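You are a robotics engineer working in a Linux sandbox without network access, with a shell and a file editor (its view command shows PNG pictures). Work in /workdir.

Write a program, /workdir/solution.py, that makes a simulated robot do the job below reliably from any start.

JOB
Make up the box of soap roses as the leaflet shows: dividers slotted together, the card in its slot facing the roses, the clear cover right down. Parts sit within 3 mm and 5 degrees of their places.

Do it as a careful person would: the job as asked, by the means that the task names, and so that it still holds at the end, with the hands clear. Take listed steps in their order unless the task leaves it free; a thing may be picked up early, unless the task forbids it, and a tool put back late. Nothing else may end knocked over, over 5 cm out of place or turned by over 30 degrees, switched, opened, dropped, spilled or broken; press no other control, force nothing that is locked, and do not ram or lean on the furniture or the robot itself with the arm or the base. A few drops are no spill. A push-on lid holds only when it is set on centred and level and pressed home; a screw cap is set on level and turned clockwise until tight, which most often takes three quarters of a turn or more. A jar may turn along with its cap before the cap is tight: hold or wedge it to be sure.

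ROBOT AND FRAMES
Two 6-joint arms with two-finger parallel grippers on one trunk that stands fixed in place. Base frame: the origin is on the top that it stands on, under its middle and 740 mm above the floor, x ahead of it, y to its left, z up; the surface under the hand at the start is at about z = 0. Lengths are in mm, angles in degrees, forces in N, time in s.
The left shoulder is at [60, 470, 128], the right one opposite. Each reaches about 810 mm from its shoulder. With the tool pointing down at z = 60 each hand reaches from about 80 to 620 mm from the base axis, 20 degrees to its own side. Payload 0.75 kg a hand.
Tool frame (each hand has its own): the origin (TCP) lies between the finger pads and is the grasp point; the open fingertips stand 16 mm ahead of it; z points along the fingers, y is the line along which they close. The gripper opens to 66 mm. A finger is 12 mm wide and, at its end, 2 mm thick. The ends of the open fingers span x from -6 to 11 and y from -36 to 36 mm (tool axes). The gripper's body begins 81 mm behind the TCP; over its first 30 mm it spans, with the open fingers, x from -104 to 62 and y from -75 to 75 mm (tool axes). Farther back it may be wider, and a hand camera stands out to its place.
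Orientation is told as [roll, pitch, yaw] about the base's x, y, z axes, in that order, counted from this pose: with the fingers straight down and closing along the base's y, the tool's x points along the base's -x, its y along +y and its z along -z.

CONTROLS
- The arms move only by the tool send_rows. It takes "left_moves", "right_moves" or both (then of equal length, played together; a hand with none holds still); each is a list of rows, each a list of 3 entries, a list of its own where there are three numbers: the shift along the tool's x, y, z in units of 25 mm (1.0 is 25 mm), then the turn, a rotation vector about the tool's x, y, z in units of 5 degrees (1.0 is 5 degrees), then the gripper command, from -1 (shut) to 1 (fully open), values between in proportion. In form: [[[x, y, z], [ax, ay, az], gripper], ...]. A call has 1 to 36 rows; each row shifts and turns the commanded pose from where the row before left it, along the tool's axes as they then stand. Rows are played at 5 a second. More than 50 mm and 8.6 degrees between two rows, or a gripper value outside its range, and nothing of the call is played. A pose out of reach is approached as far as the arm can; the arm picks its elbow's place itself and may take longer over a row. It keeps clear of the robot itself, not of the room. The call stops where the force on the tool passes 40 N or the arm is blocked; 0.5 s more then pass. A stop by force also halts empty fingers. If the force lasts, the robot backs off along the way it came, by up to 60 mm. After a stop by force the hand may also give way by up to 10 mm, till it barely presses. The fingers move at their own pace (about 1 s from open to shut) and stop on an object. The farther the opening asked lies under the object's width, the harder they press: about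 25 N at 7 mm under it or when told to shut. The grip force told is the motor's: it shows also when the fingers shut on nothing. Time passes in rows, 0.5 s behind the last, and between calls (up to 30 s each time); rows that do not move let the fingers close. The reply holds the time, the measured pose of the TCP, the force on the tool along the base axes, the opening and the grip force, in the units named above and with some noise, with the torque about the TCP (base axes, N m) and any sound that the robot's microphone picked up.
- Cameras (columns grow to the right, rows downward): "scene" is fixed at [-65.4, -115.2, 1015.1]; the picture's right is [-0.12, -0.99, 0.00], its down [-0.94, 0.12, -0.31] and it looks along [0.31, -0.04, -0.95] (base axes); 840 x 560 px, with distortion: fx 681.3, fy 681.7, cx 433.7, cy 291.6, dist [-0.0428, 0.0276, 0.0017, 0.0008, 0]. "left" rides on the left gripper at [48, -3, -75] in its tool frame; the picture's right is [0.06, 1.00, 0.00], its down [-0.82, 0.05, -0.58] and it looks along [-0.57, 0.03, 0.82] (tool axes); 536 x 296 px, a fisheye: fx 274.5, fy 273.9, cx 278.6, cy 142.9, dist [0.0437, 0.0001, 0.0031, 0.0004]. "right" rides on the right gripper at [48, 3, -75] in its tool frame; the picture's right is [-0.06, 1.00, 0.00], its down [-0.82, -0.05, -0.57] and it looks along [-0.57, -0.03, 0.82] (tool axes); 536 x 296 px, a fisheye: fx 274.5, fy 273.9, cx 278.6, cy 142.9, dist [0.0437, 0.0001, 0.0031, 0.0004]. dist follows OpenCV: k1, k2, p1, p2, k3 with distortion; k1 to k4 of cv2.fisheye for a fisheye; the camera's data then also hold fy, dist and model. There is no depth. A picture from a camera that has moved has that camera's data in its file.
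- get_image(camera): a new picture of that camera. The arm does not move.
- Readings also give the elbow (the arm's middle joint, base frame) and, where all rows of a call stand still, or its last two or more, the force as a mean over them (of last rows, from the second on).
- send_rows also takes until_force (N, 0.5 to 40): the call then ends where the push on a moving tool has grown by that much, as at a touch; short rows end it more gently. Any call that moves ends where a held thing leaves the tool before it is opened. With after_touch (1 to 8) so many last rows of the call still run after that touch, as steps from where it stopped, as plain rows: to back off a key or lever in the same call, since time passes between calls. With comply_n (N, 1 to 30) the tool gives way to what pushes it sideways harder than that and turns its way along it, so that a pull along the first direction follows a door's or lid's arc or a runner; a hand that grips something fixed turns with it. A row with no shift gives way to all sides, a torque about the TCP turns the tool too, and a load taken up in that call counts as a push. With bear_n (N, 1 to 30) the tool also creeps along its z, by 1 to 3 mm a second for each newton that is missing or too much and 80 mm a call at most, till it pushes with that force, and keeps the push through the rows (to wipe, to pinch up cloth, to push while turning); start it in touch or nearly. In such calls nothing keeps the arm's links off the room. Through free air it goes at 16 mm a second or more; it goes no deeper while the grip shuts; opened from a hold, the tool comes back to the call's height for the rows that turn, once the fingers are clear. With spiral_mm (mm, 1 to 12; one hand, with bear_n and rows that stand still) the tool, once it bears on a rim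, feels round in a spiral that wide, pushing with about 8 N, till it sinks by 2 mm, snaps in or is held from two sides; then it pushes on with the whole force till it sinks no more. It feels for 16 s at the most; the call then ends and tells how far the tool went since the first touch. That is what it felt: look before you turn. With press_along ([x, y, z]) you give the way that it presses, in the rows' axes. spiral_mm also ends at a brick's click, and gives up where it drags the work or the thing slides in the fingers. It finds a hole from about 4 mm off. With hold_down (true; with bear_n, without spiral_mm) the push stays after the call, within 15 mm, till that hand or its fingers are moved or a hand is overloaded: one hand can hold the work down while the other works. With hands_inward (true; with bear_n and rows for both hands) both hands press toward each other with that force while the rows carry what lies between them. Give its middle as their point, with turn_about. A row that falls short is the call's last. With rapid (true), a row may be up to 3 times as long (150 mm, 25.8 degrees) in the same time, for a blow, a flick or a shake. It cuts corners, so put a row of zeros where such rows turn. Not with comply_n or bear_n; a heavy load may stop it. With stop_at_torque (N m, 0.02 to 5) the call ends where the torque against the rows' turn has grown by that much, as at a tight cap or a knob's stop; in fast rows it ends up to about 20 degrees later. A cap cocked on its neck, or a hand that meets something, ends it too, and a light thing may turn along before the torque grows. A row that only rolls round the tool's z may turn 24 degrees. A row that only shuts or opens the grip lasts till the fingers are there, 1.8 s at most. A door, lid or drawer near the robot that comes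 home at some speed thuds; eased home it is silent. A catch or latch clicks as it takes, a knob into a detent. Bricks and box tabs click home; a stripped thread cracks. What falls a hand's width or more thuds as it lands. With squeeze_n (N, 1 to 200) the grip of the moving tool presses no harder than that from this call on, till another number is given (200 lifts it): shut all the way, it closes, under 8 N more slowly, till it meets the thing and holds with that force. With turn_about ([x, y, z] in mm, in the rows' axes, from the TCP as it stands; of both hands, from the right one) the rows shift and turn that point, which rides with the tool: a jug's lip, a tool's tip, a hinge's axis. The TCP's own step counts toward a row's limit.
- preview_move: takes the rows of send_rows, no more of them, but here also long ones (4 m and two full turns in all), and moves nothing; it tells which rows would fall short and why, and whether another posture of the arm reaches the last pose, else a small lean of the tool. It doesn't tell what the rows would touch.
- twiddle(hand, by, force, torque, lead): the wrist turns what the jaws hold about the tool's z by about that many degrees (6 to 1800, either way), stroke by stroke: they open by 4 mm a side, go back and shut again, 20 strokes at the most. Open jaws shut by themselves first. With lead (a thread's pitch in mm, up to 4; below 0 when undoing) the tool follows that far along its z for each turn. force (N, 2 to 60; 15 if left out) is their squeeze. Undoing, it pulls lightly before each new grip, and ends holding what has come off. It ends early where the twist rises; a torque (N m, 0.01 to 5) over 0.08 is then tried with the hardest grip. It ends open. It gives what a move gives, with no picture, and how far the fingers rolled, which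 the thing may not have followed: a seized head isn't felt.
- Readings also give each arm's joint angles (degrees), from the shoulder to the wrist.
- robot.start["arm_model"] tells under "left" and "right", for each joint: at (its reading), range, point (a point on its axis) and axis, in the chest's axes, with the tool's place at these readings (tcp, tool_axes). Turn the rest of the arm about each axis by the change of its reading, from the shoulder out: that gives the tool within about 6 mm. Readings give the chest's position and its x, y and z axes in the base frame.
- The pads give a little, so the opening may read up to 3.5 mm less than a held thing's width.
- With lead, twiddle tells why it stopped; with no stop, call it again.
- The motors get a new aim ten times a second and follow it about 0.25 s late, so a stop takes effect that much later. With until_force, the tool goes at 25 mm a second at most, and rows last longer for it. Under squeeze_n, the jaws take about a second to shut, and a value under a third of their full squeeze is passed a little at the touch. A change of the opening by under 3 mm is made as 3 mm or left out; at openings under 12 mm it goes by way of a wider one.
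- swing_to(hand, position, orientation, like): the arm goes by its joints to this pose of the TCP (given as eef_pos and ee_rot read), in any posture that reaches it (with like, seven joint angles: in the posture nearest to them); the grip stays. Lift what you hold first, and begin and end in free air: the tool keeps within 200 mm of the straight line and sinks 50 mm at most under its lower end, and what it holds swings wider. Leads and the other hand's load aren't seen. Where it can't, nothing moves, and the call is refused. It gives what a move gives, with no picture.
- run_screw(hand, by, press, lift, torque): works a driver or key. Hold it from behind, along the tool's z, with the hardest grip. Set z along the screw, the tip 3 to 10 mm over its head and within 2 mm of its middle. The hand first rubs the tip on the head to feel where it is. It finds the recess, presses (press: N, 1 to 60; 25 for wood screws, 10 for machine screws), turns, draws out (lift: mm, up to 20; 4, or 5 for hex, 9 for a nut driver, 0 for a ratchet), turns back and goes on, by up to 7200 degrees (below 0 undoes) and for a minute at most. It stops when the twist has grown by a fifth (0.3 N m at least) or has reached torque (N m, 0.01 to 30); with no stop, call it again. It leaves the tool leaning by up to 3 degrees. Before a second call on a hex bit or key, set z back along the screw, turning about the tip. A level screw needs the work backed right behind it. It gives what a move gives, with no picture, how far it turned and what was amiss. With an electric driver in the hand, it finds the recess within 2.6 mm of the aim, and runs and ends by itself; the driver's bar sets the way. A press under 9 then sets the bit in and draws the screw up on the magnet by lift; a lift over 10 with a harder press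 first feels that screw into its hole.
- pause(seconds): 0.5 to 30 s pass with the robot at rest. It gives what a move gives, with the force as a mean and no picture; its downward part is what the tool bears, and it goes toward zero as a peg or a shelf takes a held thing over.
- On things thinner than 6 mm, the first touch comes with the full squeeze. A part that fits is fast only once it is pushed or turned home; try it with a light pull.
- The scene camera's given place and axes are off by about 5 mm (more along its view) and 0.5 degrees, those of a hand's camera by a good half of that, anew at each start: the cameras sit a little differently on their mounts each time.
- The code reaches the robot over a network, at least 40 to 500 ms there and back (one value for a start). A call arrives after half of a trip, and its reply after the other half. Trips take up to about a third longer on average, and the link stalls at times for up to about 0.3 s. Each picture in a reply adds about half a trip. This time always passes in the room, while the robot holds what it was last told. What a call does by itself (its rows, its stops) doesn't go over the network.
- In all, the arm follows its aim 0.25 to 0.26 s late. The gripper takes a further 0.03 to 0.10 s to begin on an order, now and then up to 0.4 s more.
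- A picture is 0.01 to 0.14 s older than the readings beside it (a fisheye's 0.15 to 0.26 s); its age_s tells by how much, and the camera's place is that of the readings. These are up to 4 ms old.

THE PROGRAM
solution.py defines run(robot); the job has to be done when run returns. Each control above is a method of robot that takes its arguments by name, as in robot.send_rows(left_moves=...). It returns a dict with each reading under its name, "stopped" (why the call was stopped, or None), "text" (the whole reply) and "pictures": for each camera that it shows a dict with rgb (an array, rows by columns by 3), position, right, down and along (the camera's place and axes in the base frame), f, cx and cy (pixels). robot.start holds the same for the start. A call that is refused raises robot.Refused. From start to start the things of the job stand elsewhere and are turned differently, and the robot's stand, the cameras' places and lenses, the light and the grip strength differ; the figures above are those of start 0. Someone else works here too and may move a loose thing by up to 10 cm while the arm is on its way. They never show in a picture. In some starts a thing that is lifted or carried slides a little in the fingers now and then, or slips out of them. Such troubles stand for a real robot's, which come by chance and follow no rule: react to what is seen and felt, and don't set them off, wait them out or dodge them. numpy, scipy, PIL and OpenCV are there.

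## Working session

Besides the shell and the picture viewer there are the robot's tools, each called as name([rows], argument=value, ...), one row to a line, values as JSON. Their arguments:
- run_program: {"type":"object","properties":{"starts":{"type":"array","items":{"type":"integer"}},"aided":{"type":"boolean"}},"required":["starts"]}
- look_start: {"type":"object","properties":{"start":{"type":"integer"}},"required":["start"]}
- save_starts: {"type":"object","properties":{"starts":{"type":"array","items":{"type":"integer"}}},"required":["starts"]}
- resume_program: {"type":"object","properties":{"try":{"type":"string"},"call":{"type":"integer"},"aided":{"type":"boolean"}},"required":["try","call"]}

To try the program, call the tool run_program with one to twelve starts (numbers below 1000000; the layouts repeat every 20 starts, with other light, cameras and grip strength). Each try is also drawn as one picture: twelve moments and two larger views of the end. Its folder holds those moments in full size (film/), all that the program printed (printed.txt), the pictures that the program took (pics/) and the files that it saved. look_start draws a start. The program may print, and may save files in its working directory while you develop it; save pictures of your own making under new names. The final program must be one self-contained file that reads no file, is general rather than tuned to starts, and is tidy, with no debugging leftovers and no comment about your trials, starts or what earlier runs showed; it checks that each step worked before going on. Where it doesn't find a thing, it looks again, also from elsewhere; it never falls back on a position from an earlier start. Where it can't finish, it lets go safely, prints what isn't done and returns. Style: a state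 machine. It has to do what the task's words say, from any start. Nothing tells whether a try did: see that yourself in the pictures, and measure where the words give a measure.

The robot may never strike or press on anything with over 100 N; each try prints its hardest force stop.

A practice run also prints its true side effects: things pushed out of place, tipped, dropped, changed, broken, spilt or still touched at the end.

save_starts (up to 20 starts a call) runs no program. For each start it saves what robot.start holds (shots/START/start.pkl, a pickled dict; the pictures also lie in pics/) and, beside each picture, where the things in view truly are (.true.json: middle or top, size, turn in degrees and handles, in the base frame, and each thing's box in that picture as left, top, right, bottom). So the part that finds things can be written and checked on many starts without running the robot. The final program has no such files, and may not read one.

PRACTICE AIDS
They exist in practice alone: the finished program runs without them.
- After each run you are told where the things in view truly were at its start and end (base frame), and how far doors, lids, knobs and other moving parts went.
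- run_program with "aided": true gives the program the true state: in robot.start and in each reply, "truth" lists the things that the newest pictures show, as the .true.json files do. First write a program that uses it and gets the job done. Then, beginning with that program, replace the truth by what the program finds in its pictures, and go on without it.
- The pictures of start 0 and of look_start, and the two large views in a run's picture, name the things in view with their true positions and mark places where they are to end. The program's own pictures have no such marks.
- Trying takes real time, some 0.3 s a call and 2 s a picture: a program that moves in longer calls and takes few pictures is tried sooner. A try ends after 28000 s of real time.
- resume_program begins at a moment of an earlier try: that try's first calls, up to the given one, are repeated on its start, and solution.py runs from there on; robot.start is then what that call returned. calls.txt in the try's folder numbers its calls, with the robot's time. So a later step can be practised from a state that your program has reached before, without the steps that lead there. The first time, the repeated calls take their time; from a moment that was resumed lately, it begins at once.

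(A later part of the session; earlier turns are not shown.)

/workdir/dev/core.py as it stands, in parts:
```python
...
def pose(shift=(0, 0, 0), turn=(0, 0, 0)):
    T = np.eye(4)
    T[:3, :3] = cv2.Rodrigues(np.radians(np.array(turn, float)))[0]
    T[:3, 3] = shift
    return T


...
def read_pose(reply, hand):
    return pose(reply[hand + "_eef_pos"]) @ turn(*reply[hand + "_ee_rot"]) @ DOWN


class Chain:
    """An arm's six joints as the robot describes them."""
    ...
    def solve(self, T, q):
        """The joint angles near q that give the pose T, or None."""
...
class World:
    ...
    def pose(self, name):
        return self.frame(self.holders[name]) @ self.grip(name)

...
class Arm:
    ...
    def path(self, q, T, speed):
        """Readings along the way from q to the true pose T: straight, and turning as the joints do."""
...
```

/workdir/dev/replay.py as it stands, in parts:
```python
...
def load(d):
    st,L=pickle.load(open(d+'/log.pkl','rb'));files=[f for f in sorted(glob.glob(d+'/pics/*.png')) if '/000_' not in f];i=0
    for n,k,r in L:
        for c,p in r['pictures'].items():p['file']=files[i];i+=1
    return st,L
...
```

```bash
cd /workdir && cat src/e_search.py src/f_arm.py src/g_bench.py
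```

```text
# ---------------------------------------------------------------- finding things

def plan_grid(centre, half, step):
    """A square of points on a level plane."""
    u = np.arange(-half, half + step / 2, step)
    return np.stack(np.meshgrid(u, u, [0.0], indexing="ij"), -1)[:, :, 0] + centre


def search_tray(picture, centre, half=300):
    """The best match for the tray's dark rim: its score and its pose, which may be turned round."""
    step = 3.0
    grid = plan_grid((centre[0], centre[1], BOARD_TOP + TRAY["top"] - 2), half, step)
    rgb, seen = picture.sample(grid)
    value = rgb.max(2)
    dark = np.clip((0.55 - value / np.percentile(value[seen], 70)) / 0.15, 0, 1) * seen
    dark = dark.astype(np.float32)
    rim = (cv2.dilate(dark, np.ones((3, 3), np.uint8)) - 0.55) * seen
    light = (0.35 - dark) * seen
    patch, best = plan_grid((0, 0, 0), 150, step), (-np.inf, None)
    for yaw in np.arange(0, 180, 3.0):
        local = apply(turn(z=-yaw), patch)
        out = np.maximum(np.abs(local[..., 0]) - 94, np.abs(local[..., 1]) - 66)
        score = 0
        for image, area in ((rim, np.abs(out) < 2), (light, (out < -14) & (out > -40)),
                            (light, (out > 16) & (out < 26))):
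            weight = 2.0 if image is rim else 0.7
            score = score + weight * cv2.filter2D(image.astype(np.float32), -1, area / area.sum(),
                                                  borderType=cv2.BORDER_CONSTANT)
        at = np.unravel_index(score.argmax(), score.shape)
        if score[at] > best[0]:
            best = score[at], pose((*grid[at][:2], BOARD_TOP), (0, 0, yaw))
    return best


def lattice(*axes):
    return np.stack(np.meshgrid(*axes, indexing="ij"), -1).reshape(-1, len(axes)).astype(float)


def circle(radius, z, count=12):
    angles = np.arange(count) * 2 * np.pi / count
    return np.c_[radius * np.cos(angles), radius * np.sin(angles), np.full(count, z)]


class Pattern:
    """Groups of points of a standing thing that have a colour (weight above 0) or lack it."""

    def __init__(self, colour, seed, period, groups):
        self.colour, self.seed, self.period, self.groups = colour, np.array(seed, float), period, groups

    def rate(self, pictures, places):
        """For places (x, y, yaw), the evidence from -1 to 1; what is out of sight counts as 0."""
        cos, sin = np.cos(np.radians(places[:, 2:])), np.sin(np.radians(places[:, 2:]))
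        total = 0
        for colour, weight, (x, y, z) in ((c, w, p.T) for c, w, p in self.groups):
            points = np.stack(np.broadcast_arrays(places[:, :1] + cos * x - sin * y,
                                                  places[:, 1:2] + sin * x + cos * y, BOARD_TOP + z), -1)
            samples = [picture.sample(points, picture.masks[colour]) for picture in pictures]
            votes = sum((2 * values - 1) * seen for values, seen in samples)
            total = total + weight * (votes / np.maximum(1, sum(seen for _, seen in samples))).mean(1)
        return total / sum(abs(weight) for _, weight, _ in self.groups)

    def search(self, pictures, allowed, count=1, apart=35):
        """The best places, as (rating, pose), among those whose middle is allowed."""
        seeds = np.vstack([p.on_plane(np.argwhere((p.masks[self.colour] > 0.6) & p.free)[:, ::-1],
                                      BOARD_TOP + self.seed[2]) for p in pictures])
        seeds = np.unique(np.rint(seeds[:, :2] / 5), axis=0) * 5
        seeds = seeds[allowed(seeds)]
        yaws = np.arange(0, self.period, 6.0)
        seeds = seeds[::len(seeds) * len(yaws) // 30000 + 1]
        places = np.c_[np.repeat(seeds, len(yaws), 0), np.tile(yaws, len(seeds))]
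        ratings, found = self.rate(pictures, places) if len(places) else [], []
        while len(places) and len(found) < count + 2:
            best = places[ratings.argmax()]
            for step in (2.0, 0.7):
                near = best + lattice(*[np.arange(-3, 4) * step] * 2, np.arange(-2, 3) * step)
                close = self.rate(pictures, near)
                best = near[close > close.max() - 0.01].mean(0)
            found.append((close.max(), pose((*best[:2], BOARD_TOP), (0, 0, best[2]))))
            far = norm(places[:, :2] - best[:2]) > apart
            places, ratings = places[far], ratings[far]
        return sorted(found, key=lambda hit: -hit[0])[:count]


def divider_pattern(length):
    along, end = np.linspace(-1, 1, 10) * (length / 2 - 5), length / 2
    return Pattern("gold", (0, 0, 17), 180, [
        ("gold", 3, lattice(along, [0], [13, 23])),
        ("gold", 1, lattice([5 - end, end - 5], [0], [7, 15, 23])),
        ("gold", -1, lattice(along[::2], [0], [-9, 38])),
        ("gold", -1.5, lattice([-end - 6, end + 6, -end - 16, end + 16], [0], [15]))])


def rose_pattern(colour):
    return Pattern(colour, (0, 0, 26), 1, [(colour, 2, np.r_[circle(17, 26), circle(8, 34, 6)]),
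                                           (colour, -1, circle(33, 26))])


PATTERNS = {
    "long divider": divider_pattern(187),
    "short divider": divider_pattern(125),
    "pink": rose_pattern("pink"),
    "purple": rose_pattern("purple"),
}


# ---------------------------------------------------------------- moving an arm

DEAD_BAND = np.array([0.2, 0.6, 0.35, 0.15, 0.15, 0.25])
FAST, GENTLE, SLOW = 36.0, 12.0, 3.0     # mm a row at the most


class Arm:
    """Takes the true tool along given poses, making up for the joints' offsets and friction."""

    def __init__(self, robot, world, hand):
        self.robot, self.world, self.hand = robot, world, hand
        self.chain = world.chains[hand]
        self.aim = read_pose(robot.start, hand)
        self.way, self.lag = np.zeros(6), np.zeros(6)
        self.jaws = FULL_OPENING
        self.note(robot.start)
        self.goal = self.joints

    def note(self, reply):
        listed = np.array(reply[self.hand + "_joint angles"])[Chain.JOINTS]
        solved = self.chain.solve(read_pose(reply, self.hand), listed)
        self.joints = listed if solved is None or np.abs(solved - listed).max() > 1 else solved
        self.opening = reply[self.hand + "_gripper_width"]
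        self.world.moved(self.hand, self.joints)

    @property
    def tool(self):
        return self.world.tool(self.hand)

    def posture(self, T):
        """The readings for the true pose T, if the arm holds it with room to spare; else None."""
        q = self.world.readings_for(self.hand, T)
        if q is None or (q < self.chain.limits[:, 0] + 7).any() or (q > self.chain.limits[:, 1] - 7).any():
            return None
        return q if q[2] > 24 and q[4] > 12 and abs(q[3]) < 80 else None

    def path(self, q, T, speed):
        """Readings along the way from q to the true pose T: straight, and turning as the joints do."""
        end = self.posture(T)
        if end is None:
            raise Trouble(f"the {self.hand} hand cannot reach {np.rint(T[:3, 3])}")
        a, b = (self.chain.forward(k)[:3, 3] for k in (q, end))
        turning = np.abs(end - q)[3:].sum() + abs(end[0] - q[0])
        count = int(np.ceil(1.3 * max(norm(b - a) / speed, turning / min(7.0, speed / 2.5)) + 0.01))
        way = []
        for step in np.arange(1, count + 1) / count:
            share = step - 0.3 * np.sin(2 * np.pi * step) / (2 * np.pi)
            mixed = q + share * (end - q)
            U = self.chain.forward(mixed)
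            U[:3, 3] = a + share * (b - a)
            straight = self.chain.solve(U, mixed)
            way.append(mixed if straight is None else straight)
        return way

    def move(self, *poses, speed=FAST, rest=2, free=True, **options):
        """Moves through the poses; returns why the robot stopped on the way, or None."""
        way = [self.goal]
        for T in poses:
            way += self.path(way[-1], T, speed)
        aims = []
        for before, q in zip(way, way[1:]):
            self.way = np.clip(self.way + (q - before) / 0.12, -1, 1)
            aims.append(self.chain.forward(q + self.way * DEAD_BAND + self.lag))
        self.goal = way[-1]
        stopped = self.play(aims + aims[-1:] * rest, **options)
        if free and not stopped:
            self.lag += 0.6 * np.abs(self.way) * np.clip(self.goal - self.joints, -2, 2)
        return stopped

    def miss(self, T, point=FINGER_TIP):
        """How far a point of the tool is from where the pose T would have it, and the turn."""
        return np.r_[apply(self.tool, point) - apply(T, point), difference(self.tool, T)[3:]]

    def settle(self, T, point=FINGER_TIP, within=0.7, tries=5):
        """Comes down on T again and again, till the friction lets a point of the tool stand right."""
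        for _ in range(tries):
            miss = self.miss(T, point)
            if norm(miss[:2]) < within and abs(miss[2]) < 1.5 and norm(miss[3:]) < 0.6:
                break
            self.move(raised(T, 5), T, speed=SLOW)
        say("settle", _, self.miss(T, point))  #D

    def play(self, aims, **options):
        rows = []
        for aim in aims:
            gap = difference(aim, self.aim)
            count = int(max(norm(gap[:3]) / 48, norm(gap[3:]) / 8.3)) + 1
            for left in range(count, 0, -1):
                step = between(self.aim, aim, 1 / left)
                shift, spin = np.split(twist(inverse(self.aim) @ step), 2)
                rows.append([(shift / 25).tolist(), (spin / 5).tolist(), 2 * self.jaws / FULL_OPENING - 1])
                self.aim = step
        for first in range(0, len(rows), 36):
            reply = self.robot.send_rows(**{self.hand + "_moves": rows[first:first + 36]}, **options)
            self.note(reply)
            if reply["stopped"]:
                self.goal, self.aim = self.joints, self.chain.forward(self.joints + self.lag)
                self.way = np.zeros(6)
                return reply["stopped"]
        return None

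    def set_jaws(self, opening, rows=3, **options):
        self.jaws = float(np.clip(opening, 0, FULL_OPENING))
        return self.play([self.aim] * rows, **options)

    def picture(self):
        data = self.robot.get_image(camera=self.hand)["pictures"][self.hand]
        picture = Picture(data, self.hand, self.joints, self.opening)
        self.world.register(picture)
        return picture


# ---------------------------------------------------------------- both arms at the bench

PARKED = {"left": tool_pose((210, 340, 250), -20), "right": tool_pose((240, -430, 260), 20)}
SURVEY = [("right", tool_pose((230, -160, 240), 0, -15)), ("left", tool_pose((230, 150, 240), 0, -15)),
          ("right", tool_pose((230, -380, 240), 0, -15)), ("right", tool_pose((300, -130, 230), 70)),
          ("left", tool_pose((300, 200, 230), -70)), ("right", tool_pose((300, -330, 240), 110, -15)),
          ("left", tool_pose((240, 20, 230), -20, -5)), ("right", tool_pose((330, -330, 240), -70, -15))]
SIGHT = 28.0        # the angle from the tool's axis at which the camera sees most between the fingers
SAFE_HEIGHT = 135.0


class Bench:
    """Looking and moving about, with one arm at work and the other parked."""

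    def __init__(self, robot):
        self.world = World({hand: Chain(robot.start, hand) for hand in HANDS})
        self.arms = {hand: Arm(robot, self.world, hand) for hand in HANDS}
        self.parked, self.calibrated = set(), set()

    def arm(self, hand):
        other = OTHER[hand]
        if other not in self.parked:
            self.travel(self.arms[other], PARKED[other])
            self.parked.add(other)
        self.parked.discard(hand)
        return self.arms[hand]

    def travel(self, arm, T, height=SAFE_HEIGHT, speed=FAST):
        """Up, across and down."""
        here, way = arm.tool, [T]
        if norm(T[:2, 3] - here[:2, 3]) > 25 or norm(difference(T, here)[3:]) > 12:
            way = [self.lifted(arm, here, height), self.lifted(arm, T, height), T]
        if arm.move(*(U for U in way if U is not None), speed=speed):
            raise Trouble(f"the {arm.hand} arm was stopped on its way")

    @staticmethod
    def lifted(arm, T, height):
        """T brought up to the height, drawn towards the shoulder if it is out of reach there."""
        if T[2, 3] > height - 3:
            return None
        inward = unit(arm.chain.shoulder[:2] - T[:2, 3])
        poses = (pose((*inward * back, height - T[2, 3])) @ T for back in range(0, 61, 10))
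        return next((U for U in poses if arm.posture(U) is not None), None)

    def strain(self, arm, T):
        """How awkward a pose is for the arm; infinite if it cannot hold it."""
        q = arm.posture(T)
        if q is None:
            return np.inf
        return (max(0, 55 - q[2]) / 12) ** 2 + (max(0, 35 - q[4]) / 12) ** 2 + (max(0, abs(q[5]) - 150) / 15) ** 2

    def view_pose(self, arm, point, distance, slant, yaws):
        """The handiest pose from which the camera sees the point at that slant from the vertical."""
        sight = arm.chain.mount[:3, 3] + distance * apply(turn(y=-SIGHT), (0, 0, 1))
        options = []
        for yaw, extra in itertools.product(yaws, (0, 10, 20, 30)):
            T = tool_pose(point, yaw, slant + extra - SIGHT) @ pose(-sight)
            housing = apply(T, (-104, 0, -81))
            if max(housing[0], T[0, 3]) < 470 and min(norm(housing[:2]), norm(T[:2, 3])) > 150:
                swing = abs(wrap(heading(T) - heading(arm.tool)))
                options.append((self.strain(arm, T) + extra / 8 + swing / 120, T))
        cost, T = min(options, key=lambda option: option[0], default=(np.inf, None))
        if cost == np.inf:
            raise Trouble(f"the {arm.hand} camera cannot get a view of {np.rint(point)}")
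        return T

    def shoot(self, hand, T):
        arm = self.arm(hand)
        arm.jaws = FULL_OPENING
        self.travel(arm, T)
        picture = arm.picture()
        if self.world.sigma(hand)[12:15].max() > 0.08:
            self.world.fit(picture, [None], 20)
        return picture

    def view(self, hand, point, distance, slant=0, yaws=range(0, 360, 30)):
        return self.shoot(hand, self.view_pose(self.arms[hand], point, distance, slant, yaws))

    def confirm(self, picture, *names, reach=12, guess=None, share=0.55):
        """Fits the parts to a picture, and keeps the result only if all of them are where it says."""
        twin = self.world.clone()
        fits = twin.fit(picture, list(names), reach, guess)
        good = all(fit.share >= share or fit.expected < 25 for fit in fits.values())
        good = good and fits[names[0]].matched >= 14
        if good:
            self.world.adopt(twin)
        self.world.register(picture)
        say("confirm", good, fits, show=(twin, picture, names))  #D
        return good

    # -- the tray

    def tray_middle(self):
        return apply(self.world.pose("tray"), (0, 0, TRAY["floor"]))

    def find_tray(self):
        """Searches the bench for the tray and tells its front from its back."""
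        for hand, T in SURVEY:
            rating, guess = search_tray(self.shoot(hand, T), (300, -130))
            say("tray search", rating, twist(guess))  #D
            if rating < 0.6:
                continue
            first = self.view(hand, guess[:3, 3], 320, 8)
            rating, guess = search_tray(first, guess[:2, 3], 180)
            yaw = heading(self.arms[hand].tool @ DOWN)
            second = self.view(hand, guess[:3, 3], 270, 12, yaw + np.r_[-110, -80, -50, 50, 80, 110])
            twin = self.world.clone()
            best, turned = twin.choose([first, second], "tray", [guess, guess @ turn(z=180)], STANDING * 40)
            say("tray", best, turned, twist(twin.pose("tray")), show=(twin, second, ["tray"]))  #D
            if best.share > 0.6 and best.merit > turned.merit + 0.06:
                self.world.adopt(twin)
                self.calibrated.add(hand)
                return
        raise Trouble("the tray was not found")

    def calibrate(self, hand):
        """Has the arm's errors measured against the tray before the arm is first relied on."""
        for slant in (10, 25, 35):
            if hand in self.calibrated:
                return
            picture = self.view(hand, self.tray_middle(), 320, slant)
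            _, guess = search_tray(picture, self.tray_middle(), 180)
            if abs(wrap(heading(guess) - heading(self.world.pose("tray")))) > 90:
                guess = guess @ turn(z=180)
            if self.confirm(picture, "tray", reach=16, guess=guess):
                yaw = heading(self.arms[hand].tool @ DOWN)
                if self.confirm(self.view(hand, self.tray_middle(), 270, 20, (yaw - 40, yaw + 40)), "tray"):
                    self.calibrated.add(hand)
        if hand not in self.calibrated:
            raise Trouble(f"the {hand} camera does not see the tray")
```

```bash
cd /workdir && cat dev/rec.py dev/x_long.py dev/build.py dev/replay.py dev/pics.py dev/t4.py dev/load.py dev/viz.py dev/mont.py; ls runs runs/*/ | head -80
```

```text
import pickle,traceback,os
np.set_printoptions(precision=2,suppress=True,linewidth=200)
REC=None
def say(*a,show=None):
    if REC is None:return
    if show and REC.replay:REC.robot.show(len(REC.log),*show)
    print(f'[{len(REC.log)}]',*[round(float(v),2) if isinstance(v,(float,np.floating)) else v for v in a],file=REC.out,flush=True)
def truth(*names):
    T=REC.last.get('truth') or []
    return [(t['name'][:9],t['centre'],t['yaw'],t['tilt']) for t in T if any(n in t['name'] for n in names)]
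def in_tray(*names):
    T=REC.last.get('truth') or [];tr=[t for t in T if t['name']=='gift tray']
    if not tr:return None
    U=inverse(pose((*tr[0]['centre'][:2],9),(0,0,tr[0]['yaw'])))
    return [(t['name'][:9],apply(U,t['centre']).round(1).tolist(),float(wrap(t['yaw']-tr[0]['yaw'])),t['tilt']) for t in T if any(n in t['name'] for n in names) and norm(apply(U,t['centre'])[:2])<130]
class Recorder:
    def __init__(s,robot):
        global REC
        REC=s;s.robot=robot;s.start=robot.start;s.Refused=robot.Refused;s.log=[];s.last=robot.start
        s.replay=type(robot).__name__=='Replay';s.out=None if s.replay else open('debug.txt','w')
    def __getattr__(s,name):
        def call(**kw):
            r=getattr(s.robot,name)(**kw);s.log.append((name,kw,r));s.last=r
            if r.get('stopped'):say('   STOP',r['stopped'])
            for line in r.get('text','').split('\n'):
                if 'sound' in line or 'hear' in line:say('   ',line[:200])
            return r
        return call
    def save(s):
        def slim(r):
            r=dict(r);r['pictures']={c:{k:v for k,v in p.items() if k!='rgb'} for c,p in (r.get('pictures') or {}).items()};return r
        if not s.replay:pickle.dump((slim(s.start),[(n,k,slim(r)) for n,k,r in s.log]),open('log.pkl','wb'))
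def run(robot):
    robot=Recorder(robot)
    try: main(robot)
    except Exception:
        if robot.replay:raise
        say(traceback.format_exc());print(traceback.format_exc()[-300:])
    finally: robot.save()
def main(robot):
    b=Bench(robot);w=b.world;b.find_tray();say(truth('tray'))
    pics=[b.shoot(*SURVEY[0]),b.shoot(*SURVEY[3])]
    for p in pics:b.confirm(p,'tray')
    name='long divider'
    r,T=PATTERNS[name].search(pics,lambda p:(p[:,0]<560)&(p[:,0]>100))[0];say(r,twist(T),truth('long'))
    w.put(name,T,np.r_[5,5,.2,2,.1,3])
    a=b.arm('right')
    for yaws in ((-20,0),(50,60)):
        b.confirm(b.view('right',apply(w.pose(name),(0,0,14)),220,35,yaws),name,'tray');say(twist(w.pose(name)),w.sigma(name))
    b.calibrate('left')
    a=b.arm('right')
    G=min((tool_pose((0,0,13),y)@pose(-FINGER_TIP) for y in(0,180)),key=lambda G:b.strain(a,w.pose(name)@G)+abs(wrap(heading(w.pose(name)@G@DOWN)-90))/90)
    def upright(T):return pose(T[:3,3],(0,0,heading(T)))
    a.jaws=30
    b.travel(a,raised(upright(w.pose(name))@G,35));b.confirm(a.picture(),name,'tray');say(twist(w.pose(name)),w.sigma(name))
    T=upright(w.pose(name))@G
    a.move(raised(T,20),speed=GENTLE);a.settle(raised(T,20));a.move(T,speed=SLOW);say('at grip',a.miss(T));a.picture()
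    a.set_jaws(0,4);say('shut',a.opening,robot.last['right_grip_force'],a.miss(T));a.picture()
    H=inverse(a.tool)@w.pose(name);say('in hand',twist(inverse(inverse(G))@H))
    d=twist(G@H);H=inverse(G)@pose((d[0],0,d[2]),(0,d[4],0));w.put(name,H,np.r_[.5,.3,.5,1,.3,.3],'right')
    a.move(raised(T,25),speed=SLOW,free=False);a.picture();say(truth('long'),apply(w.pose(name),(0,0,14)))
    def held(P):return w.pose('tray')@P@inverse(w.grip(name))
    seat=min((pose((0,-3,10.5),(0,0,y)) for y in(0,180)),key=lambda P:b.strain(a,held(P))+abs(wrap(heading(held(P))-heading(a.tool)))/90)
    b.travel(a,held(raised(seat,45)));b.confirm(a.picture(),'tray',name);say(in_tray('long'),twist(inverse(w.pose('tray'))@w.pose(name)@pose((0,0,14))))
    l=b.arms['left'];V=b.view_pose(l,b.tray_middle()+(0,0,30),300,50,(-60,-45,-30));b.travel(l,V);b.parked=set()
    def look():
        b.confirm(l.picture(),'tray',name);say('truth',in_tray('long'),'est',twist(inverse(w.pose('tray'))@w.pose(name)@pose((0,0,14))),'grip',w.x[w.slots[name]],'tray',twist(w.pose('tray'))[[0,1,5]])
    look()
    def corner(x,z,tilt):return held(seat@pose((94+x,0,z-10.5))@turn(y=tilt)@pose((-93.5,0,0)))
    T=corner(-2.3,41,4);a.move(T,speed=GENTLE);a.settle(T,apply(w.grip(name),(93.5,0,0)));look();a.picture()
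    for x,z,t in((-2.3,27,4),(1.2,27,4),(2,22,1.5),(1,10.5,0),(1,8,0)):
        T=corner(x,z,t);a.move(T,speed=SLOW,free=False);say((x,z,t),a.miss(T),robot.last['right_force']);w.loosen('tray',STANDING*1.5);w.loosen(name,np.r_[.3,0,.3,1,1,.1]);look()
    a.set_jaws(16,3);look();a.move(raised(a.tool,40),speed=GENTLE);b.travel(l,PARKED['left']);b.parked={'left'}
    w.put(name,seat,np.r_[.5,.5,2,2,1,.3],'tray');w.loosen('tray',STANDING*2)
    b.confirm(b.view('right',b.tray_middle(),240,20),'tray',name);say(in_tray('long'),w.x[w.slots[name]])
    for h in HANDS:say(w.x[w.slots[h]])
import glob,sys
src=''.join(open(f).read() for f in sorted(glob.glob('/workdir/src/*.py')))
open('/workdir/dev/core.py','w').write(src)
if len(sys.argv)>1:
    extra=''.join('\n\n'+open('/workdir/dev/'+f).read() for f in sys.argv[1:] if f!='final')
    open('/workdir/solution.py','w').write(src+extra)
"""python dev/replay.py RUNDIR [own] [calls...]: replays a run offline; draws the overlays of the listed calls."""
import sys,pickle,glob,importlib.util,cv2,numpy as np
sys.path.insert(0,'/workdir/dev')
from viz import *
class End(BaseException):pass
def load(d):
    st,L=pickle.load(open(d+'/log.pkl','rb'));files=[f for f in sorted(glob.glob(d+'/pics/*.png')) if '/000_' not in f];i=0
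    for n,k,r in L:
        for c,p in r['pictures'].items():p['file']=files[i];i+=1
    return st,L
def module(path):
    sp=importlib.util.spec_from_file_location('sol',path);C=importlib.util.module_from_spec(sp);sp.loader.exec_module(C);return C
class Replay:
    Refused=ValueError
    def __init__(s,d,C,want=(),scale=1.5,crop=None):s.start,s.L=load(d);s.i=0;s.C=C;s.want=want;s.ims=[];s.scale=scale
    def __getattr__(s,name):
        def call(**kw):
            if s.i>=len(s.L) or (s.want and s.i>=max(s.want)):raise End
            n,k,r=s.L[s.i];s.i+=1
            if n!=name:print('diverged at',s.i);raise End
            for p in r['pictures'].values():p['rgb']=cv2.imread(p['file'])[...,::-1]
            return r
        return call
    def show(s,i,w,pic,names):
        if i in s.want:
            im=overlay(s.C,w,pic,names,s.scale);cv2.putText(im,str(i),(5,20),0,.7,(0,255,255),2);s.ims.append(im)
if __name__=='__main__':
    d='/workdir/runs/'+sys.argv[1];a=sys.argv[2:];C=module('/workdir/solution.py' if 'new' in a else d+'/solution.py')
    R=Replay(d,C,[int(v) for v in a if v.isdigit()],3 if 'big' in a else 1.7 if len(a)<7 else 1.2)
    try:C.run(R)
    except End:pass
    if R.ims:sheet(R.ims,1 if 'big' in a else 2 if len(a)<7 else 3)
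"""python dev/pics.py RUNDIR cols scale calls...: plain pictures of the listed calls (a-b for ranges)."""
import sys;sys.path.insert(0,'/workdir/dev')
from replay import *
st,L=load('/workdir/runs/'+sys.argv[1]);s=float(sys.argv[3]);ims=[]
for a in sys.argv[4:]:
    lo,hi=map(int,a.split('-')) if '-' in a else (int(a),)*2
    for i in range(lo,min(hi,len(L))+1):
        for c,p in L[i-1][2]['pictures'].items():
            im=cv2.resize(cv2.imread(p['file']),(int(536*s),int(296*s)),interpolation=cv2.INTER_CUBIC);cv2.putText(im,f'{i}{c[0]}',(5,20),0,.7,(0,255,255),2);ims.append(im)
sheet(ims,int(sys.argv[2]))
import sys,pickle,glob;sys.path.insert(0,'dev')
from core import *
np.set_printoptions(precision=2,suppress=True,linewidth=200)
D=[]
for gi,f in enumerate(sorted(sum([glob.glob(f'runs/{a}_start*/log.pkl') for a in sys.argv[1:]],[]))):
    st,L=pickle.load(open(f,'rb'))
    for hi,h in enumerate(HANDS):
        ch=Chain(st,h);aim=read_pose(st,h);q=ch.solve(aim,ch.zero);way=np.zeros(6);qm=q
        for n,k,r in L:
            if n!='send_rows' or h+'_moves' not in k:continue
            for row in k[h+'_moves']:
                aim=aim@pose(np.array(row[0])*25,np.array(row[1])*5);q2=ch.solve(aim,q);way=np.clip(way+(q2-q)/DEAD_BAND,-1,1);q=q2
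            if r['stopped']:break
            if np.abs(k[h+'_moves'][-1][0]).max()>1e-6:continue
            qm=ch.solve(read_pose(r,h),q);T,J=ch.jacobian(q);Ji=np.linalg.inv(J)
            d=T[:3,3]-st[h+'_eef_pos'];E=np.eye(6);E[:3,3:]=np.radians(np.cross(np.eye(3),d)).T
            D.append((2*gi+hi,qm-q,way.copy(),Ji@E,ch.leverage(q),q,h))
ng=max(d[0] for d in D)+1
for use in ('','e','g','eg','egc'):
    A=[];b=[]
    for g,y,way,E,lev,q,h in D:
        a=np.zeros((6,18+6*ng));a[:,:6]=-np.diag(way)
        if 'g' in use:a[:,6:12]=np.diag(lev)
        if 'c' in use:a[:,12:18]=np.eye(6)
        if 'e' in use:a[:,18+6*g:24+6*g]=E
        A.append(a);b.append(y)
    A=np.vstack(A);b=np.concatenate(b);w=np.r_[np.ones(18)*1,np.tile([1/4,1/4,1/4,1,1,1],ng)]
    x=np.linalg.solve(A.T@A/.04+np.diag(w**2),A.T@b/.04);print(use,'rms',(b-A@x).reshape(-1,6).std(0),'db',x[:6],'g',x[6:12],'c',x[12:18])
    if use in('eg',):print(x[18:].reshape(-1,6))
import sys,pickle,glob,json,time;sys.path.insert(0,'/workdir/dev')
import core as C;from core import *;from viz import *
np.set_printoptions(precision=2,suppress=True,linewidth=200)
def load_pics(run,s):
    st=pickle.load(open(f'/workdir/shots/{s}/start.pkl','rb'));ch={h:Chain(st,h) for h in HANDS};out=[]
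    for f in sorted(glob.glob(f'/workdir/runs/{run}_start{s}/pics/*.png')):
        h=f[:-4].split('_')[-1]
        if h=='scene' or '/000_' in f:continue
        d=json.load(open(f[:-3]+'json'));d['rgb']=cv2.imread(f)[...,::-1];Cm=pose(d['position']);u,_,v=np.linalg.svd(np.array([d['right'],d['down'],d['along']]).T);Cm[:3,:3]=u@v
        out.append(Picture(d,h,ch[h].reach(Cm@inverse(ch[h].mount)),66))
    th={}
    for c in('scene','right','left'):
        for t in json.load(open(f'/workdir/shots/{s}/pics/000_{c}.true.json'))['things']:th[t['name'],tuple(t['centre'])]=t
    return st,ch,out,list(th.values())
def maskview(p):
    m=p.masks;im=np.zeros_like(p.rgb)
    for k,c in dict(black=(60,60,60),white=(200,200,200),gold=(0,220,255),pink=(200,150,255),purple=(255,0,120),red=(0,0,255)).items():im=im*(1-m[k][...,None])+m[k][...,None]*c
    return im.astype(np.uint8)
import numpy as np,cv2
def overlay(C,w,pic,names,s=1.5,mask=True):
    im=cv2.resize(np.ascontiguousarray(pic.rgb[...,::-1]).astype(np.uint8),None,fx=s,fy=s,interpolation=cv2.INTER_CUBIC)
    poses=w.in_camera(pic.hand,[None]+list(w.anchors),w.x)
    if mask:
        cs,_=cv2.findContours(cv2.resize((~pic.free).astype(np.uint8),None,fx=s,fy=s,interpolation=cv2.INTER_NEAREST),cv2.RETR_LIST,cv2.CHAIN_APPROX_NONE);cv2.drawContours(im,cs,-1,(160,90,0),1)
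    for n in names:
        P,N=w.outline(pic,n,poses)
        if not len(P):continue
        uv=pic.project(C.apply(poses[n],P));col=C.SHAPES[n].colour if n else 'dark'
        o,g=pic.find_edges(col,uv,N,np.full(len(P),2.5))
        for p,ok in zip(uv,(abs(o)<1)&(g>C.LEAST_STEP[col])):
            cv2.circle(im,tuple(((p+.5)*s-.5).round().astype(int)),1,(0,255,0) if ok else (0,0,255),-1)
    return im
def sheet(ims,cols=2,out='/workdir/dev/a.png'):
    ims=list(ims)
    while len(ims)%cols:ims.append(np.zeros_like(ims[0]))
    cv2.imwrite(out,np.vstack([np.hstack(ims[i:i+cols]) for i in range(0,len(ims),cols)]))
import sys,glob
from PIL import Image,ImageDraw
def mont(files,out,cols=2,scale=1.6):
    ims=[Image.open(f).convert('RGB') for f in files]
    w,h=int(536*scale),int(296*scale)
    M=Image.new('RGB',(w*cols,h*((len(ims)+cols-1)//cols)))
    for i,(f,im) in enumerate(zip(files,ims)):
        im=im.resize((w,h),Image.BICUBIC);ImageDraw.Draw(im).text((3,3),f.split('/')[-1],fill=(255,255,0))
        M.paste(im,(w*(i%cols),h*(i//cols)))
    M.save(out)
if __name__=='__main__':
    mont(sys.argv[3:],'/workdir/dev/a.png',int(sys.argv[1]),float(sys.argv[2]))
runs:
002_start1
003_start0
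004_start0
005_start0
006_start0
007_start1
007_start10
007_start13
007_start16
007_start4
007_start8
008_start0

runs/002_start1/:
pics

runs/003_start0/:
calls.txt
film
film.png
pics
printed.txt
solution.py

runs/004_start0/:
calls.txt
film
film.png
log.pkl
pics
printed.txt
solution.py

runs/005_start0/:
calls.txt
film
film.png
log.pkl
pics
printed.txt
solution.py

runs/006_start0/:
calls.txt
film
film.png
pics
printed.txt
solution.py

runs/007_start1/:
calls.txt
film
film.png
pics
printed.txt
solution.py

runs/007_start10/:
calls.txt
film
film.png
pics
printed.txt
solution.py

runs/007_start13/:
calls.txt
film
film.png
pics
printed.txt
solution.py

runs/007_start16/:
calls.txt
film
film.png
pics
```

View /workdir/start0/pics/000_scene.png

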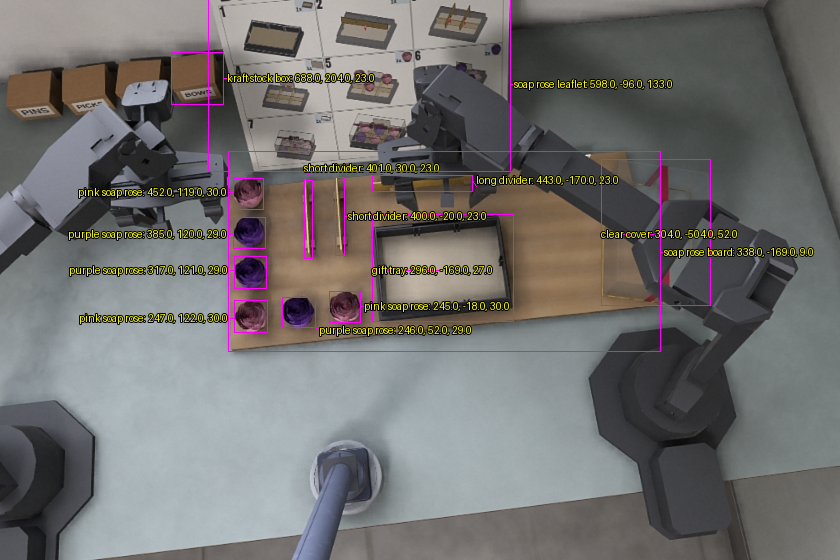

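```bash
cd /workdir && export OMP_NUM_THREADS=1 OPENBLAS_NUM_THREADS=1 && cat runs/008_start0/debug.txt | cut -c1-260; python dev/t4.py 008 2>&1 | tail -20; cat runs/008_start0/printed.txt | tail -20
```

```text
[3] tray search 1.25 [ 309. -166.    9.    0.    0.   90.]
[7] tray 747/807 480/798 [ 280.74 -163.66    9.      0.     -0.    -89.6 ]
[7] [('gift tray', [296.0, -169.0, 27.0], -91.0, 0)]
[11] confirm True {'tray': 341/352}
[11] confirm True {'tray': 187/202}
[11] 0.98 [ 428.74 -163.85    9.      0.      0.     89.52] [('long divi', [443.0, -170.0, 23.0], -91.0, 0)]
[13] confirm True {'long divider': 66/87, 'tray': 114/120}
[13] [ 429.2  -164.54    9.     -2.34   -2.31   90.95] [4.24 3.92 0.2  0.46 0.1  0.75]
[15] confirm True {'long divider': 119/153, 'tray': 71/80}
[15] [ 430.17 -163.32    9.02   -2.9    -2.82   90.56] [4.14 3.85 0.2  0.33 0.1  0.7 ]
[18] confirm True {'tray': 282/289}
[20] confirm True {'tray': 346/349}
[23] confirm True {'long divider': 54/87, 'tray': 13/24}
[23] [ 437.48 -169.21    8.99   -2.89   -2.76   89.11] [3.2  2.94 0.19 0.27 0.1  0.43]
[29] settle 4 [ 0.4   2.29  1.16  0.25 -0.35  0.17]
[30] at grip [-0.21  1.39  3.06  0.2  -0.4   0.18]
[32] shut 1.0 25.0 [-1.12  1.12  1.27  0.32 -0.01  0.28]
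[33] in hand [-1.19 -1.13 -1.26 -3.6   0.39 -0.26]
[35] [('long divi', [444.0, -171.0, 42.0], -90.0, 1)] [ 436.65 -170.     42.47]
[37] confirm True {'tray': 91/102, 'long divider': 49/61}
[37] [('long divi', [1.0, -1.0, 69.0], 0.0, 0)] [  1.16  -1.28  70.01   0.27  -0.54 179.82]
[39] confirm True {'tray': 167/175, 'long divider': 98/113}
[39] truth [('long divi', [1.0, -2.0, 68.0], 0.0, 0)] est [  1.27  -1.53  69.38   0.93   0.61 179.84] grip [ 0.07  0.35 -0.62  0.94 -0.31 -0.11] tray [ 290.   -166.53  -91.45]
[42] settle 2 [-0.12  0.55 -0.56 -0.12 -0.06  0.06]
[43] confirm True {'tray': 129/149, 'long divider': 88/113}
[43] truth [('long divi', [-0.9, -3.0, 61.0], 0.0, 5)] est [  -0.72   -2.53   61.76    6.27    0.07 -179.82] grip [ 0.05  0.4  -0.53  1.05 -0.29 -0.11] tray [ 290.07 -166.55  -91.44]
[45] (-2.3, 27, 4) [-0.65  0.31  0.49 -0.03  0.04 -0.19] [-0.3, 1.9, 3.4]
[46] confirm True {'tray': 131/141, 'long divider': 76/82}
[46] truth [('long divi', [0.1, -4.0, 47.0], 0.0, 4)] est [  0.84  -3.58  48.03  -6.24   0.01 179.7 ] grip [ 0.28  0.39 -0.57  1.02 -0.26 -0.12] tray [ 290.34 -165.33  -91.46]
[47] (1.2, 27, 4) [ 0.85 -1.84 -0.2  -0.12  0.02 -0.09] [-4.7, -8.1, -0.8]
[48] confirm True {'tray': 137/146, 'long divider': 75/79}
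[48] truth [('long divi', [-1.0, -2.0, 47.0], 0.0, 5)] est [  -0.99   -2.68   47.45    6.81    0.71 -179.66] grip [ 0.5   0.36 -0.54  0.6   0.03 -0.13] tray [ 291.18 -164.72  -91.79]
[49] (2, 22, 1.5) [ 0.75 -0.68 -0.09 -0.02  0.22 -0.04] [4.8, 9.3, -1.5]
[50] confirm True {'tray': 135/146, 'long divider': 76/78}
[50] truth [('long divi', [0.1, -3.0, 38.0], 0.0, 2)] est [ -0.33  -2.9   38.3   -2.37   0.26 179.95] grip [ 0.63  0.35 -0.61  0.55  0.03 -0.13] tray [ 292.03 -162.58  -91.8 ]
[51] (1, 10.5, 0) [ 0.58 -0.51  0.62 -0.11  0.19  0.05] [-1.4, -1.2, 6.7]
[52] confirm True {'tray': 138/145, 'long divider': 60/62}
[52] truth [('long divi', [0.1, -3.0, 24.0], 0.0, 0)] est [   0.16   -3.09   25.04   -0.03   -0.9  -179.96] grip [ 0.59  0.36 -0.64  0.91 -0.11 -0.13] tray [ 292.82 -161.55  -91.79]
[53] (1, 8, 0) [ 0.73 -1.35  2.7   0.01  0.26 -0.18] [-3.9, -5.6, 9.7]
[54] confirm True {'tray': 136/145, 'long divider': 60/62}
[54] truth [('long divi', [-1.0, -2.0, 24.0], 0.0, 0)] est [  0.24  -2.75  24.56  -0.12   0.86 179.7 ] grip [ 0.56  0.36 -0.71  1.19 -0.05 -0.13] tray [ 293.39 -161.19  -91.68]
[56] confirm True {'tray': 133/141, 'long divider': 0/4}
[56] truth [('long divi', [-1.0, -2.0, 24.0], 0.0, 0)] est [ -0.08  -2.37  21.16  -0.43   0.86 179.57] grip [ 0.56  0.36 -0.71  1.22 -0.06 -0.12] tray [ 293.48 -161.16  -91.68]
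[60] confirm True {'tray': 308/324, 'long divider': 101/124}
[60] [('long divi', [-1.0, -2.0, 24.0], 0.0, 0)] [ 0.06 -0.13  0.21 -1.2  -0.21  0.1 ]
[60] [ 0.89 -0.67 -0.18 -1.49 -0.85  0.18  0.    0.07  0.01  0.24  0.01  0.   -2.49 -2.46  0.35  0.19  0.43 -0.22 -4.54  2.65  1.36  0.32  0.66  0.  ]
[60] [-2.02 -0.95 -0.16  3.77  2.73 -0.97  0.    0.25  0.22  0.01  0.01  0.   -3.    1.77 -0.17  0.05  0.08  0.37 -1.34  1.55  0.89  0.24  0.52 -0.  ]
 rms [0.14 0.34 0.37 0.23 0.31 0.16] db [0.07 0.29 0.49 0.06 0.35 0.12] g [0. 0. 0. 0. 0. 0.] c [0. 0. 0. 0. 0. 0.]
e rms [0.14 0.29 0.28 0.19 0.27 0.18] db [0.07 0.4  0.38 0.07 0.32 0.11] g [0. 0. 0. 0. 0. 0.] c [0. 0. 0. 0. 0. 0.]
g rms [0.14 0.28 0.36 0.23 0.31 0.16] db [0.07 0.45 0.43 0.06 0.35 0.12] g [ 0.    0.24 -0.16  0.33  0.77  0.  ] c [0. 0. 0. 0. 0. 0.]
eg rms [0.12 0.19 0.25 0.09 0.25 0.14] db [0.12 0.55 0.41 0.09 0.24 0.15] g [ 0.    0.54  0.59  0.67 -0.11 -0.  ] c [0. 0. 0. 0. 0. 0.]
[[ 0.18 -0.43  8.31 -1.01 -0.71  0.07]
 [ 1.18  0.92  5.96  0.75 -0.69  0.07]]
egc rms [0.12 0.15 0.25 0.09 0.25 0.14] db [0.11 0.63 0.41 0.09 0.24 0.15] g [ 0.    0.98 -0.03  0.59 -0.16 -0.  ] c [-0.01 -0.72  0.59 -0.01  0.05 -0.04]
```

View /workdir/runs/008_start0/film.png

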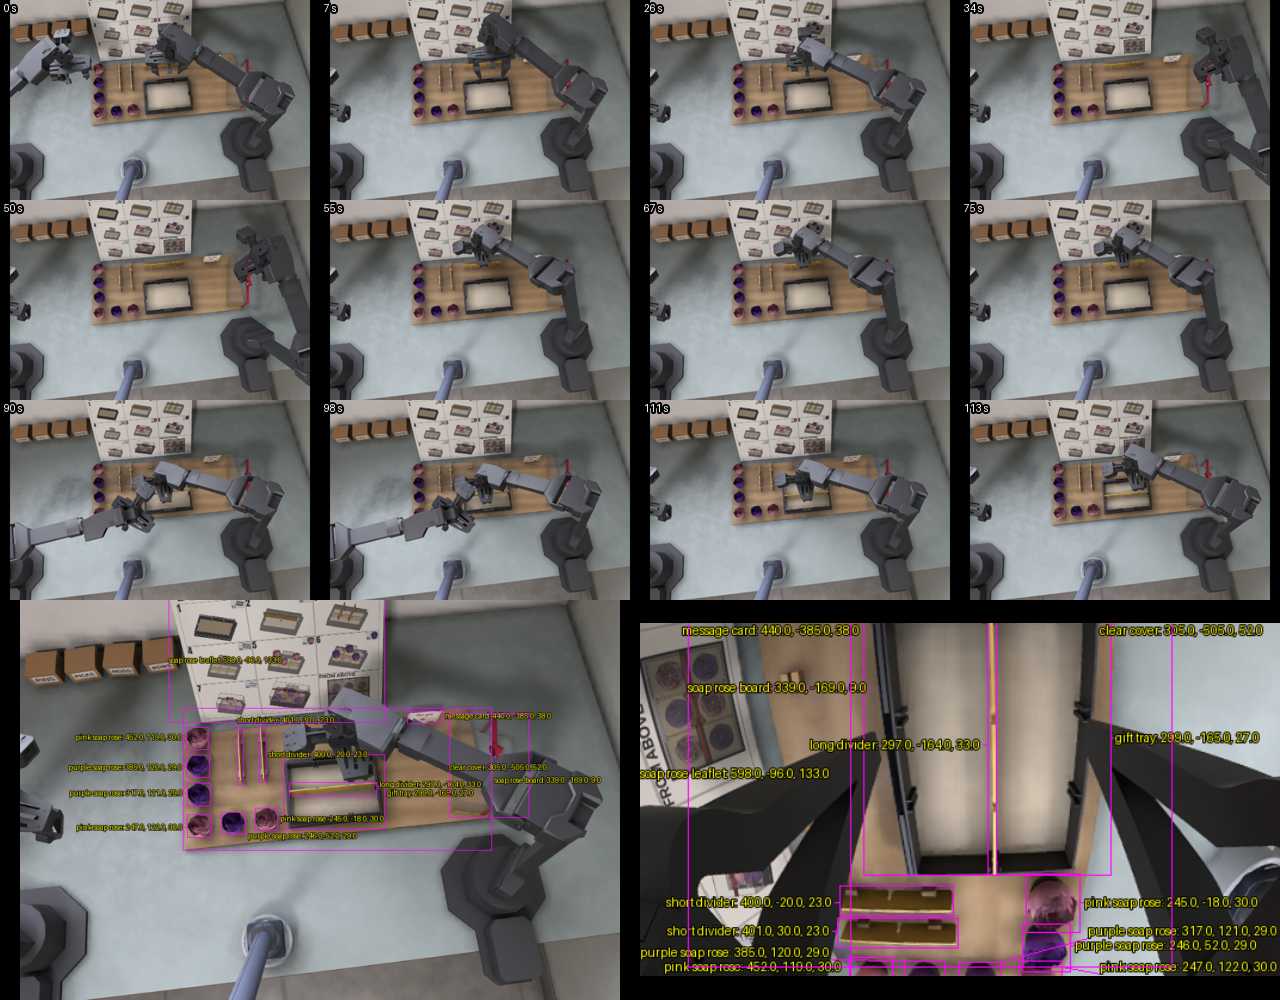

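```bash
cd /workdir && export OMP_NUM_THREADS=1 OPENBLAS_NUM_THREADS=1 && cat > dev/t6.py <<'E'
import sys,pickle,glob;sys.path.insert(0,'dev')
from core import *
np.set_printoptions(precision=2,suppress=True,linewidth=200)
st,L=pickle.load(open(f'runs/{sys.argv[1]}/log.pkl','rb'));h=sys.argv[2];lo,hi=map(int,sys.argv[3:5])
ch=Chain(st,h);aim=read_pose(st,h);q=ch.solve(aim,ch.zero);qm=q
for i,(n,k,r) in enumerate(L,1):
    q0=q;qs=[q]
    if n=='send_rows' and h+'_moves' in k:
        for row in k[h+'_moves']:
            aim=aim@pose(np.array(row[0])*25,np.array(row[1])*5);q=ch.solve(aim,q);qs.append(q)
    if h+'_eef_pos' not in r:continue
    p=qm;qm=ch.solve(read_pose(r,h),q)
    if lo<=i<=hi:print(i,n[:4],len(qs)-1,'dcmd',q-q0,'span',np.ptp(qs,axis=0),'dq',qm-p,'lag',q-qm)
print(q)
E
python dev/t6.py 008_start0 right 21 55; python - <<'E'
import pickle
st,L=pickle.load(open('/workdir/runs/008_start0/log.pkl','rb'))
print(L[24][2]['text']);print(L[22][2].keys())
E
```

```text
21 send 0 dcmd [0. 0. 0. 0. 0. 0.] span [0. 0. 0. 0. 0. 0.] dq [-0.01 -0.05 -0.06  0.01  0.01 -0.01] lag [ 0.4  -0.16 -0.34 -0.63  0.42  0.4 ]
22 send 22 dcmd [ 27.66  63.18 -34.66  -0.25 -26.39 -43.2 ] span [27.77 63.18 42.88  0.68 26.39 43.28] dq [ 27.95  63.12 -36.45  -0.85 -24.8  -42.76] lag [ 0.12 -0.1   1.46 -0.03 -1.17 -0.04]
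24 send 4 dcmd [-0.3   0.55  1.78  0.01 -2.8   0.59] span [0.3  0.55 1.78 0.03 2.8  0.59] dq [-0.08  0.46  1.97  0.13 -2.99  0.09] lag [-0.1  -0.02  1.26 -0.15 -0.98  0.47]
25 send 8 dcmd [-0.01 -0.13  0.2  -0.03 -0.2  -0.14] span [0.03 1.66 1.14 0.03 1.07 0.15] dq [-0.1   0.03  0.38 -0.01 -0.41  0.03] lag [ 0.   -0.18  1.08 -0.16 -0.78  0.29]
26 send 8 dcmd [-0.04 -0.15 -0.03  0.    0.04 -0.07] span [0.04 1.68 1.17 0.01 1.12 0.08] dq [-0.02 -0.11  0.    0.08  0.05  0.15] lag [-0.01 -0.21  1.05 -0.24 -0.79  0.07]
27 send 8 dcmd [-0.03 -0.08 -0.03 -0.01  0.01 -0.14] span [0.03 1.62 1.17 0.01 1.09 0.15] dq [ 0.03 -0.08  0.15 -0.22 -0.16  0.01] lag [-0.08 -0.22  0.87 -0.02 -0.61 -0.09]
28 send 8 dcmd [-0.04 -0.03 -0.12  0.03  0.11 -0.15] span [0.04 1.57 1.26 0.03 1.18 0.16] dq [-0.04 -0.07  0.38  0.14 -0.16 -0.17] lag [-0.08 -0.18  0.37 -0.13 -0.34 -0.07]
29 send 8 dcmd [-0.03  0.01 -0.35  0.    0.21 -0.07] span [0.03 1.53 1.49 0.01 1.28 0.08] dq [ 0.01 -0.04 -0.73  0.    0.12 -0.11] lag [-0.11 -0.13  0.74 -0.13 -0.25 -0.02]
30 send 11 dcmd [-0.08  1.49  1.66 -0.02 -2.9   0.01] span [0.08 1.49 1.66 0.02 2.9  0.03] dq [-0.02  1.1   1.8  -0.09 -2.91  0.02] lag [-0.17  0.25  0.61 -0.06 -0.24 -0.03]
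32 send 4 dcmd [0. 0. 0. 0. 0. 0.] span [0. 0. 0. 0. 0. 0.] dq [-0.11  0.13  0.14  0.38 -0.05 -0.35] lag [-0.06  0.12  0.47 -0.44 -0.19  0.32]
34 send 13 dcmd [ 0.04 -2.75 -2.76  0.04  4.17 -0.06] span [0.05 2.75 2.76 0.04 4.17 0.06] dq [ 0.   -1.01 -2.23 -0.2   3.88  0.22] lag [-0.02 -1.62 -0.06 -0.2   0.1   0.04]
36 send 15 dcmd [ 14.77 -19.25  26.27   0.27  -5.62  15.19] span [14.9  23.07 35.17  0.3  18.09 15.52] dq [ 14.62 -21.16  25.88  -0.18  -5.62  15.23] lag [ 0.12  0.29  0.34  0.25  0.1  -0.01]
38 send 0 dcmd [0. 0. 0. 0. 0. 0.] span [0. 0. 0. 0. 0. 0.] dq [-0.02  0.09  0.03  0.03  0.01 -0.04] lag [0.15 0.2  0.3  0.22 0.08 0.03]
40 send 5 dcmd [ 1.93  2.85 -2.88 -3.51  3.19  2.91] span [1.93 2.85 2.88 3.51 3.19 2.91] dq [ 1.98  2.71 -2.21 -3.41  3.05  2.7 ] lag [ 0.09  0.34 -0.36  0.12  0.22  0.25]
41 send 8 dcmd [-0.11  0.07  0.62  0.16 -0.33  0.15] span [0.11 1.58 1.2  0.2  1.18 0.15] dq [ 0.01 -0.05 -0.03  0.16  0.08  0.24] lag [-0.02  0.45  0.29  0.12 -0.19  0.16]
42 send 8 dcmd [-0.06  0.1  -0.06  0.07 -0.07  0.  ] span [0.06 1.58 1.26 0.12 1.18 0.17] dq [ 0.    0.32 -0.22 -0.   -0.08  0.11] lag [-0.09  0.24  0.45  0.2  -0.19  0.05]
45 send 9 dcmd [ 0.    1.02  1.59 -0.09 -2.54  0.2 ] span [0.06 1.02 1.59 0.15 2.54 0.24] dq [-0.    0.92  1.53 -0.   -2.46  0.4 ] lag [-0.08  0.33  0.51  0.12 -0.28 -0.15]
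47 send 4 dcmd [ 0.33  0.59 -1.61  0.07  0.6   0.28] span [0.33 0.59 1.61 0.07 0.6  0.28] dq [ 0.02  0.55 -0.65 -0.05  0.18 -0.08] lag [ 0.23  0.38 -0.45  0.24  0.15  0.21]
49 send 12 dcmd [-1.52 -1.64  3.18  2.25 -4.48 -2.08] span [1.52 1.64 3.18 2.25 4.48 2.08] dq [-1.14 -0.29  2.21  2.23 -4.03 -1.76] lag [-0.15 -0.98  0.52  0.26 -0.3  -0.11]
51 send 9 dcmd [-0.55  1.89  1.99  0.96 -3.94 -0.96] span [0.55 1.89 1.99 0.96 3.94 0.96] dq [-0.47  0.67  1.88  0.89 -3.72 -0.94] lag [-0.23  0.25  0.63  0.33 -0.52 -0.12]
53 send 4 dcmd [ 0.62  0.4  -0.21 -0.77 -0.46  0.97] span [0.62 0.4  0.21 0.77 0.46 0.97] dq [ 0.08  0.06 -0.01 -0.32 -0.2   0.46] lag [ 0.31  0.58  0.43 -0.11 -0.78  0.38]
55 send 3 dcmd [0. 0. 0. 0. 0. 0.] span [0. 0. 0. 0. 0. 0.] dq [ 0.06  0.52 -0.01 -0.17 -0.33  0.28] lag [ 0.25  0.05  0.44  0.06 -0.45  0.11]
[ 52.73   3.91  97.08  -9.33  82.14 -37.59]
clock: 58.6
left_eef_pos: [209.5, 340.5, 249.2]
left_ee_rot: [-1.4, 0.7, -19.3]
left_force: [3.5, -2.5, 1.9]
left_mean force: [3.82, -2.65, 1.68]
left_torque: [-0.17, -0.12, 0.0]
left_gripper_width: 65.9
left_grip_force: 0.0
left_joint angles: [39.4, -30.3, 0.0, 114.2, 1.6, 96.3, 20.2]
left_elbow: [-17.2, 533.1, 416.9]
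right_eef_pos: [443.6, -158.4, 53.9]
right_ee_rot: [-4.5, 1.5, 91.3]
right_force: [2.6, 1.7, 3.9]
right_mean force: [2.59, 2.24, 3.83]
right_torque: [-0.15, 0.24, -0.02]
right_gripper_width: 30.1
right_grip_force: 0.1
right_joint angles: [40.7, 30.5, 0.0, 79.7, -4.4, 67.4, -49.1]
right_elbow: [214.0, -337.1, 356.1]
right joints allow a turn about the tool's z of: [220.0, -120.0]
chest position: [0.1, -0.1, 128.0]
chest axes: [[1.0, 0.0, 0.0], [0.0, 1.0, 0.0], [0.0, 0.0, 1.0]]
dict_keys(['stopped', 'text', 'taken', 'truth', 'pictures'])
```

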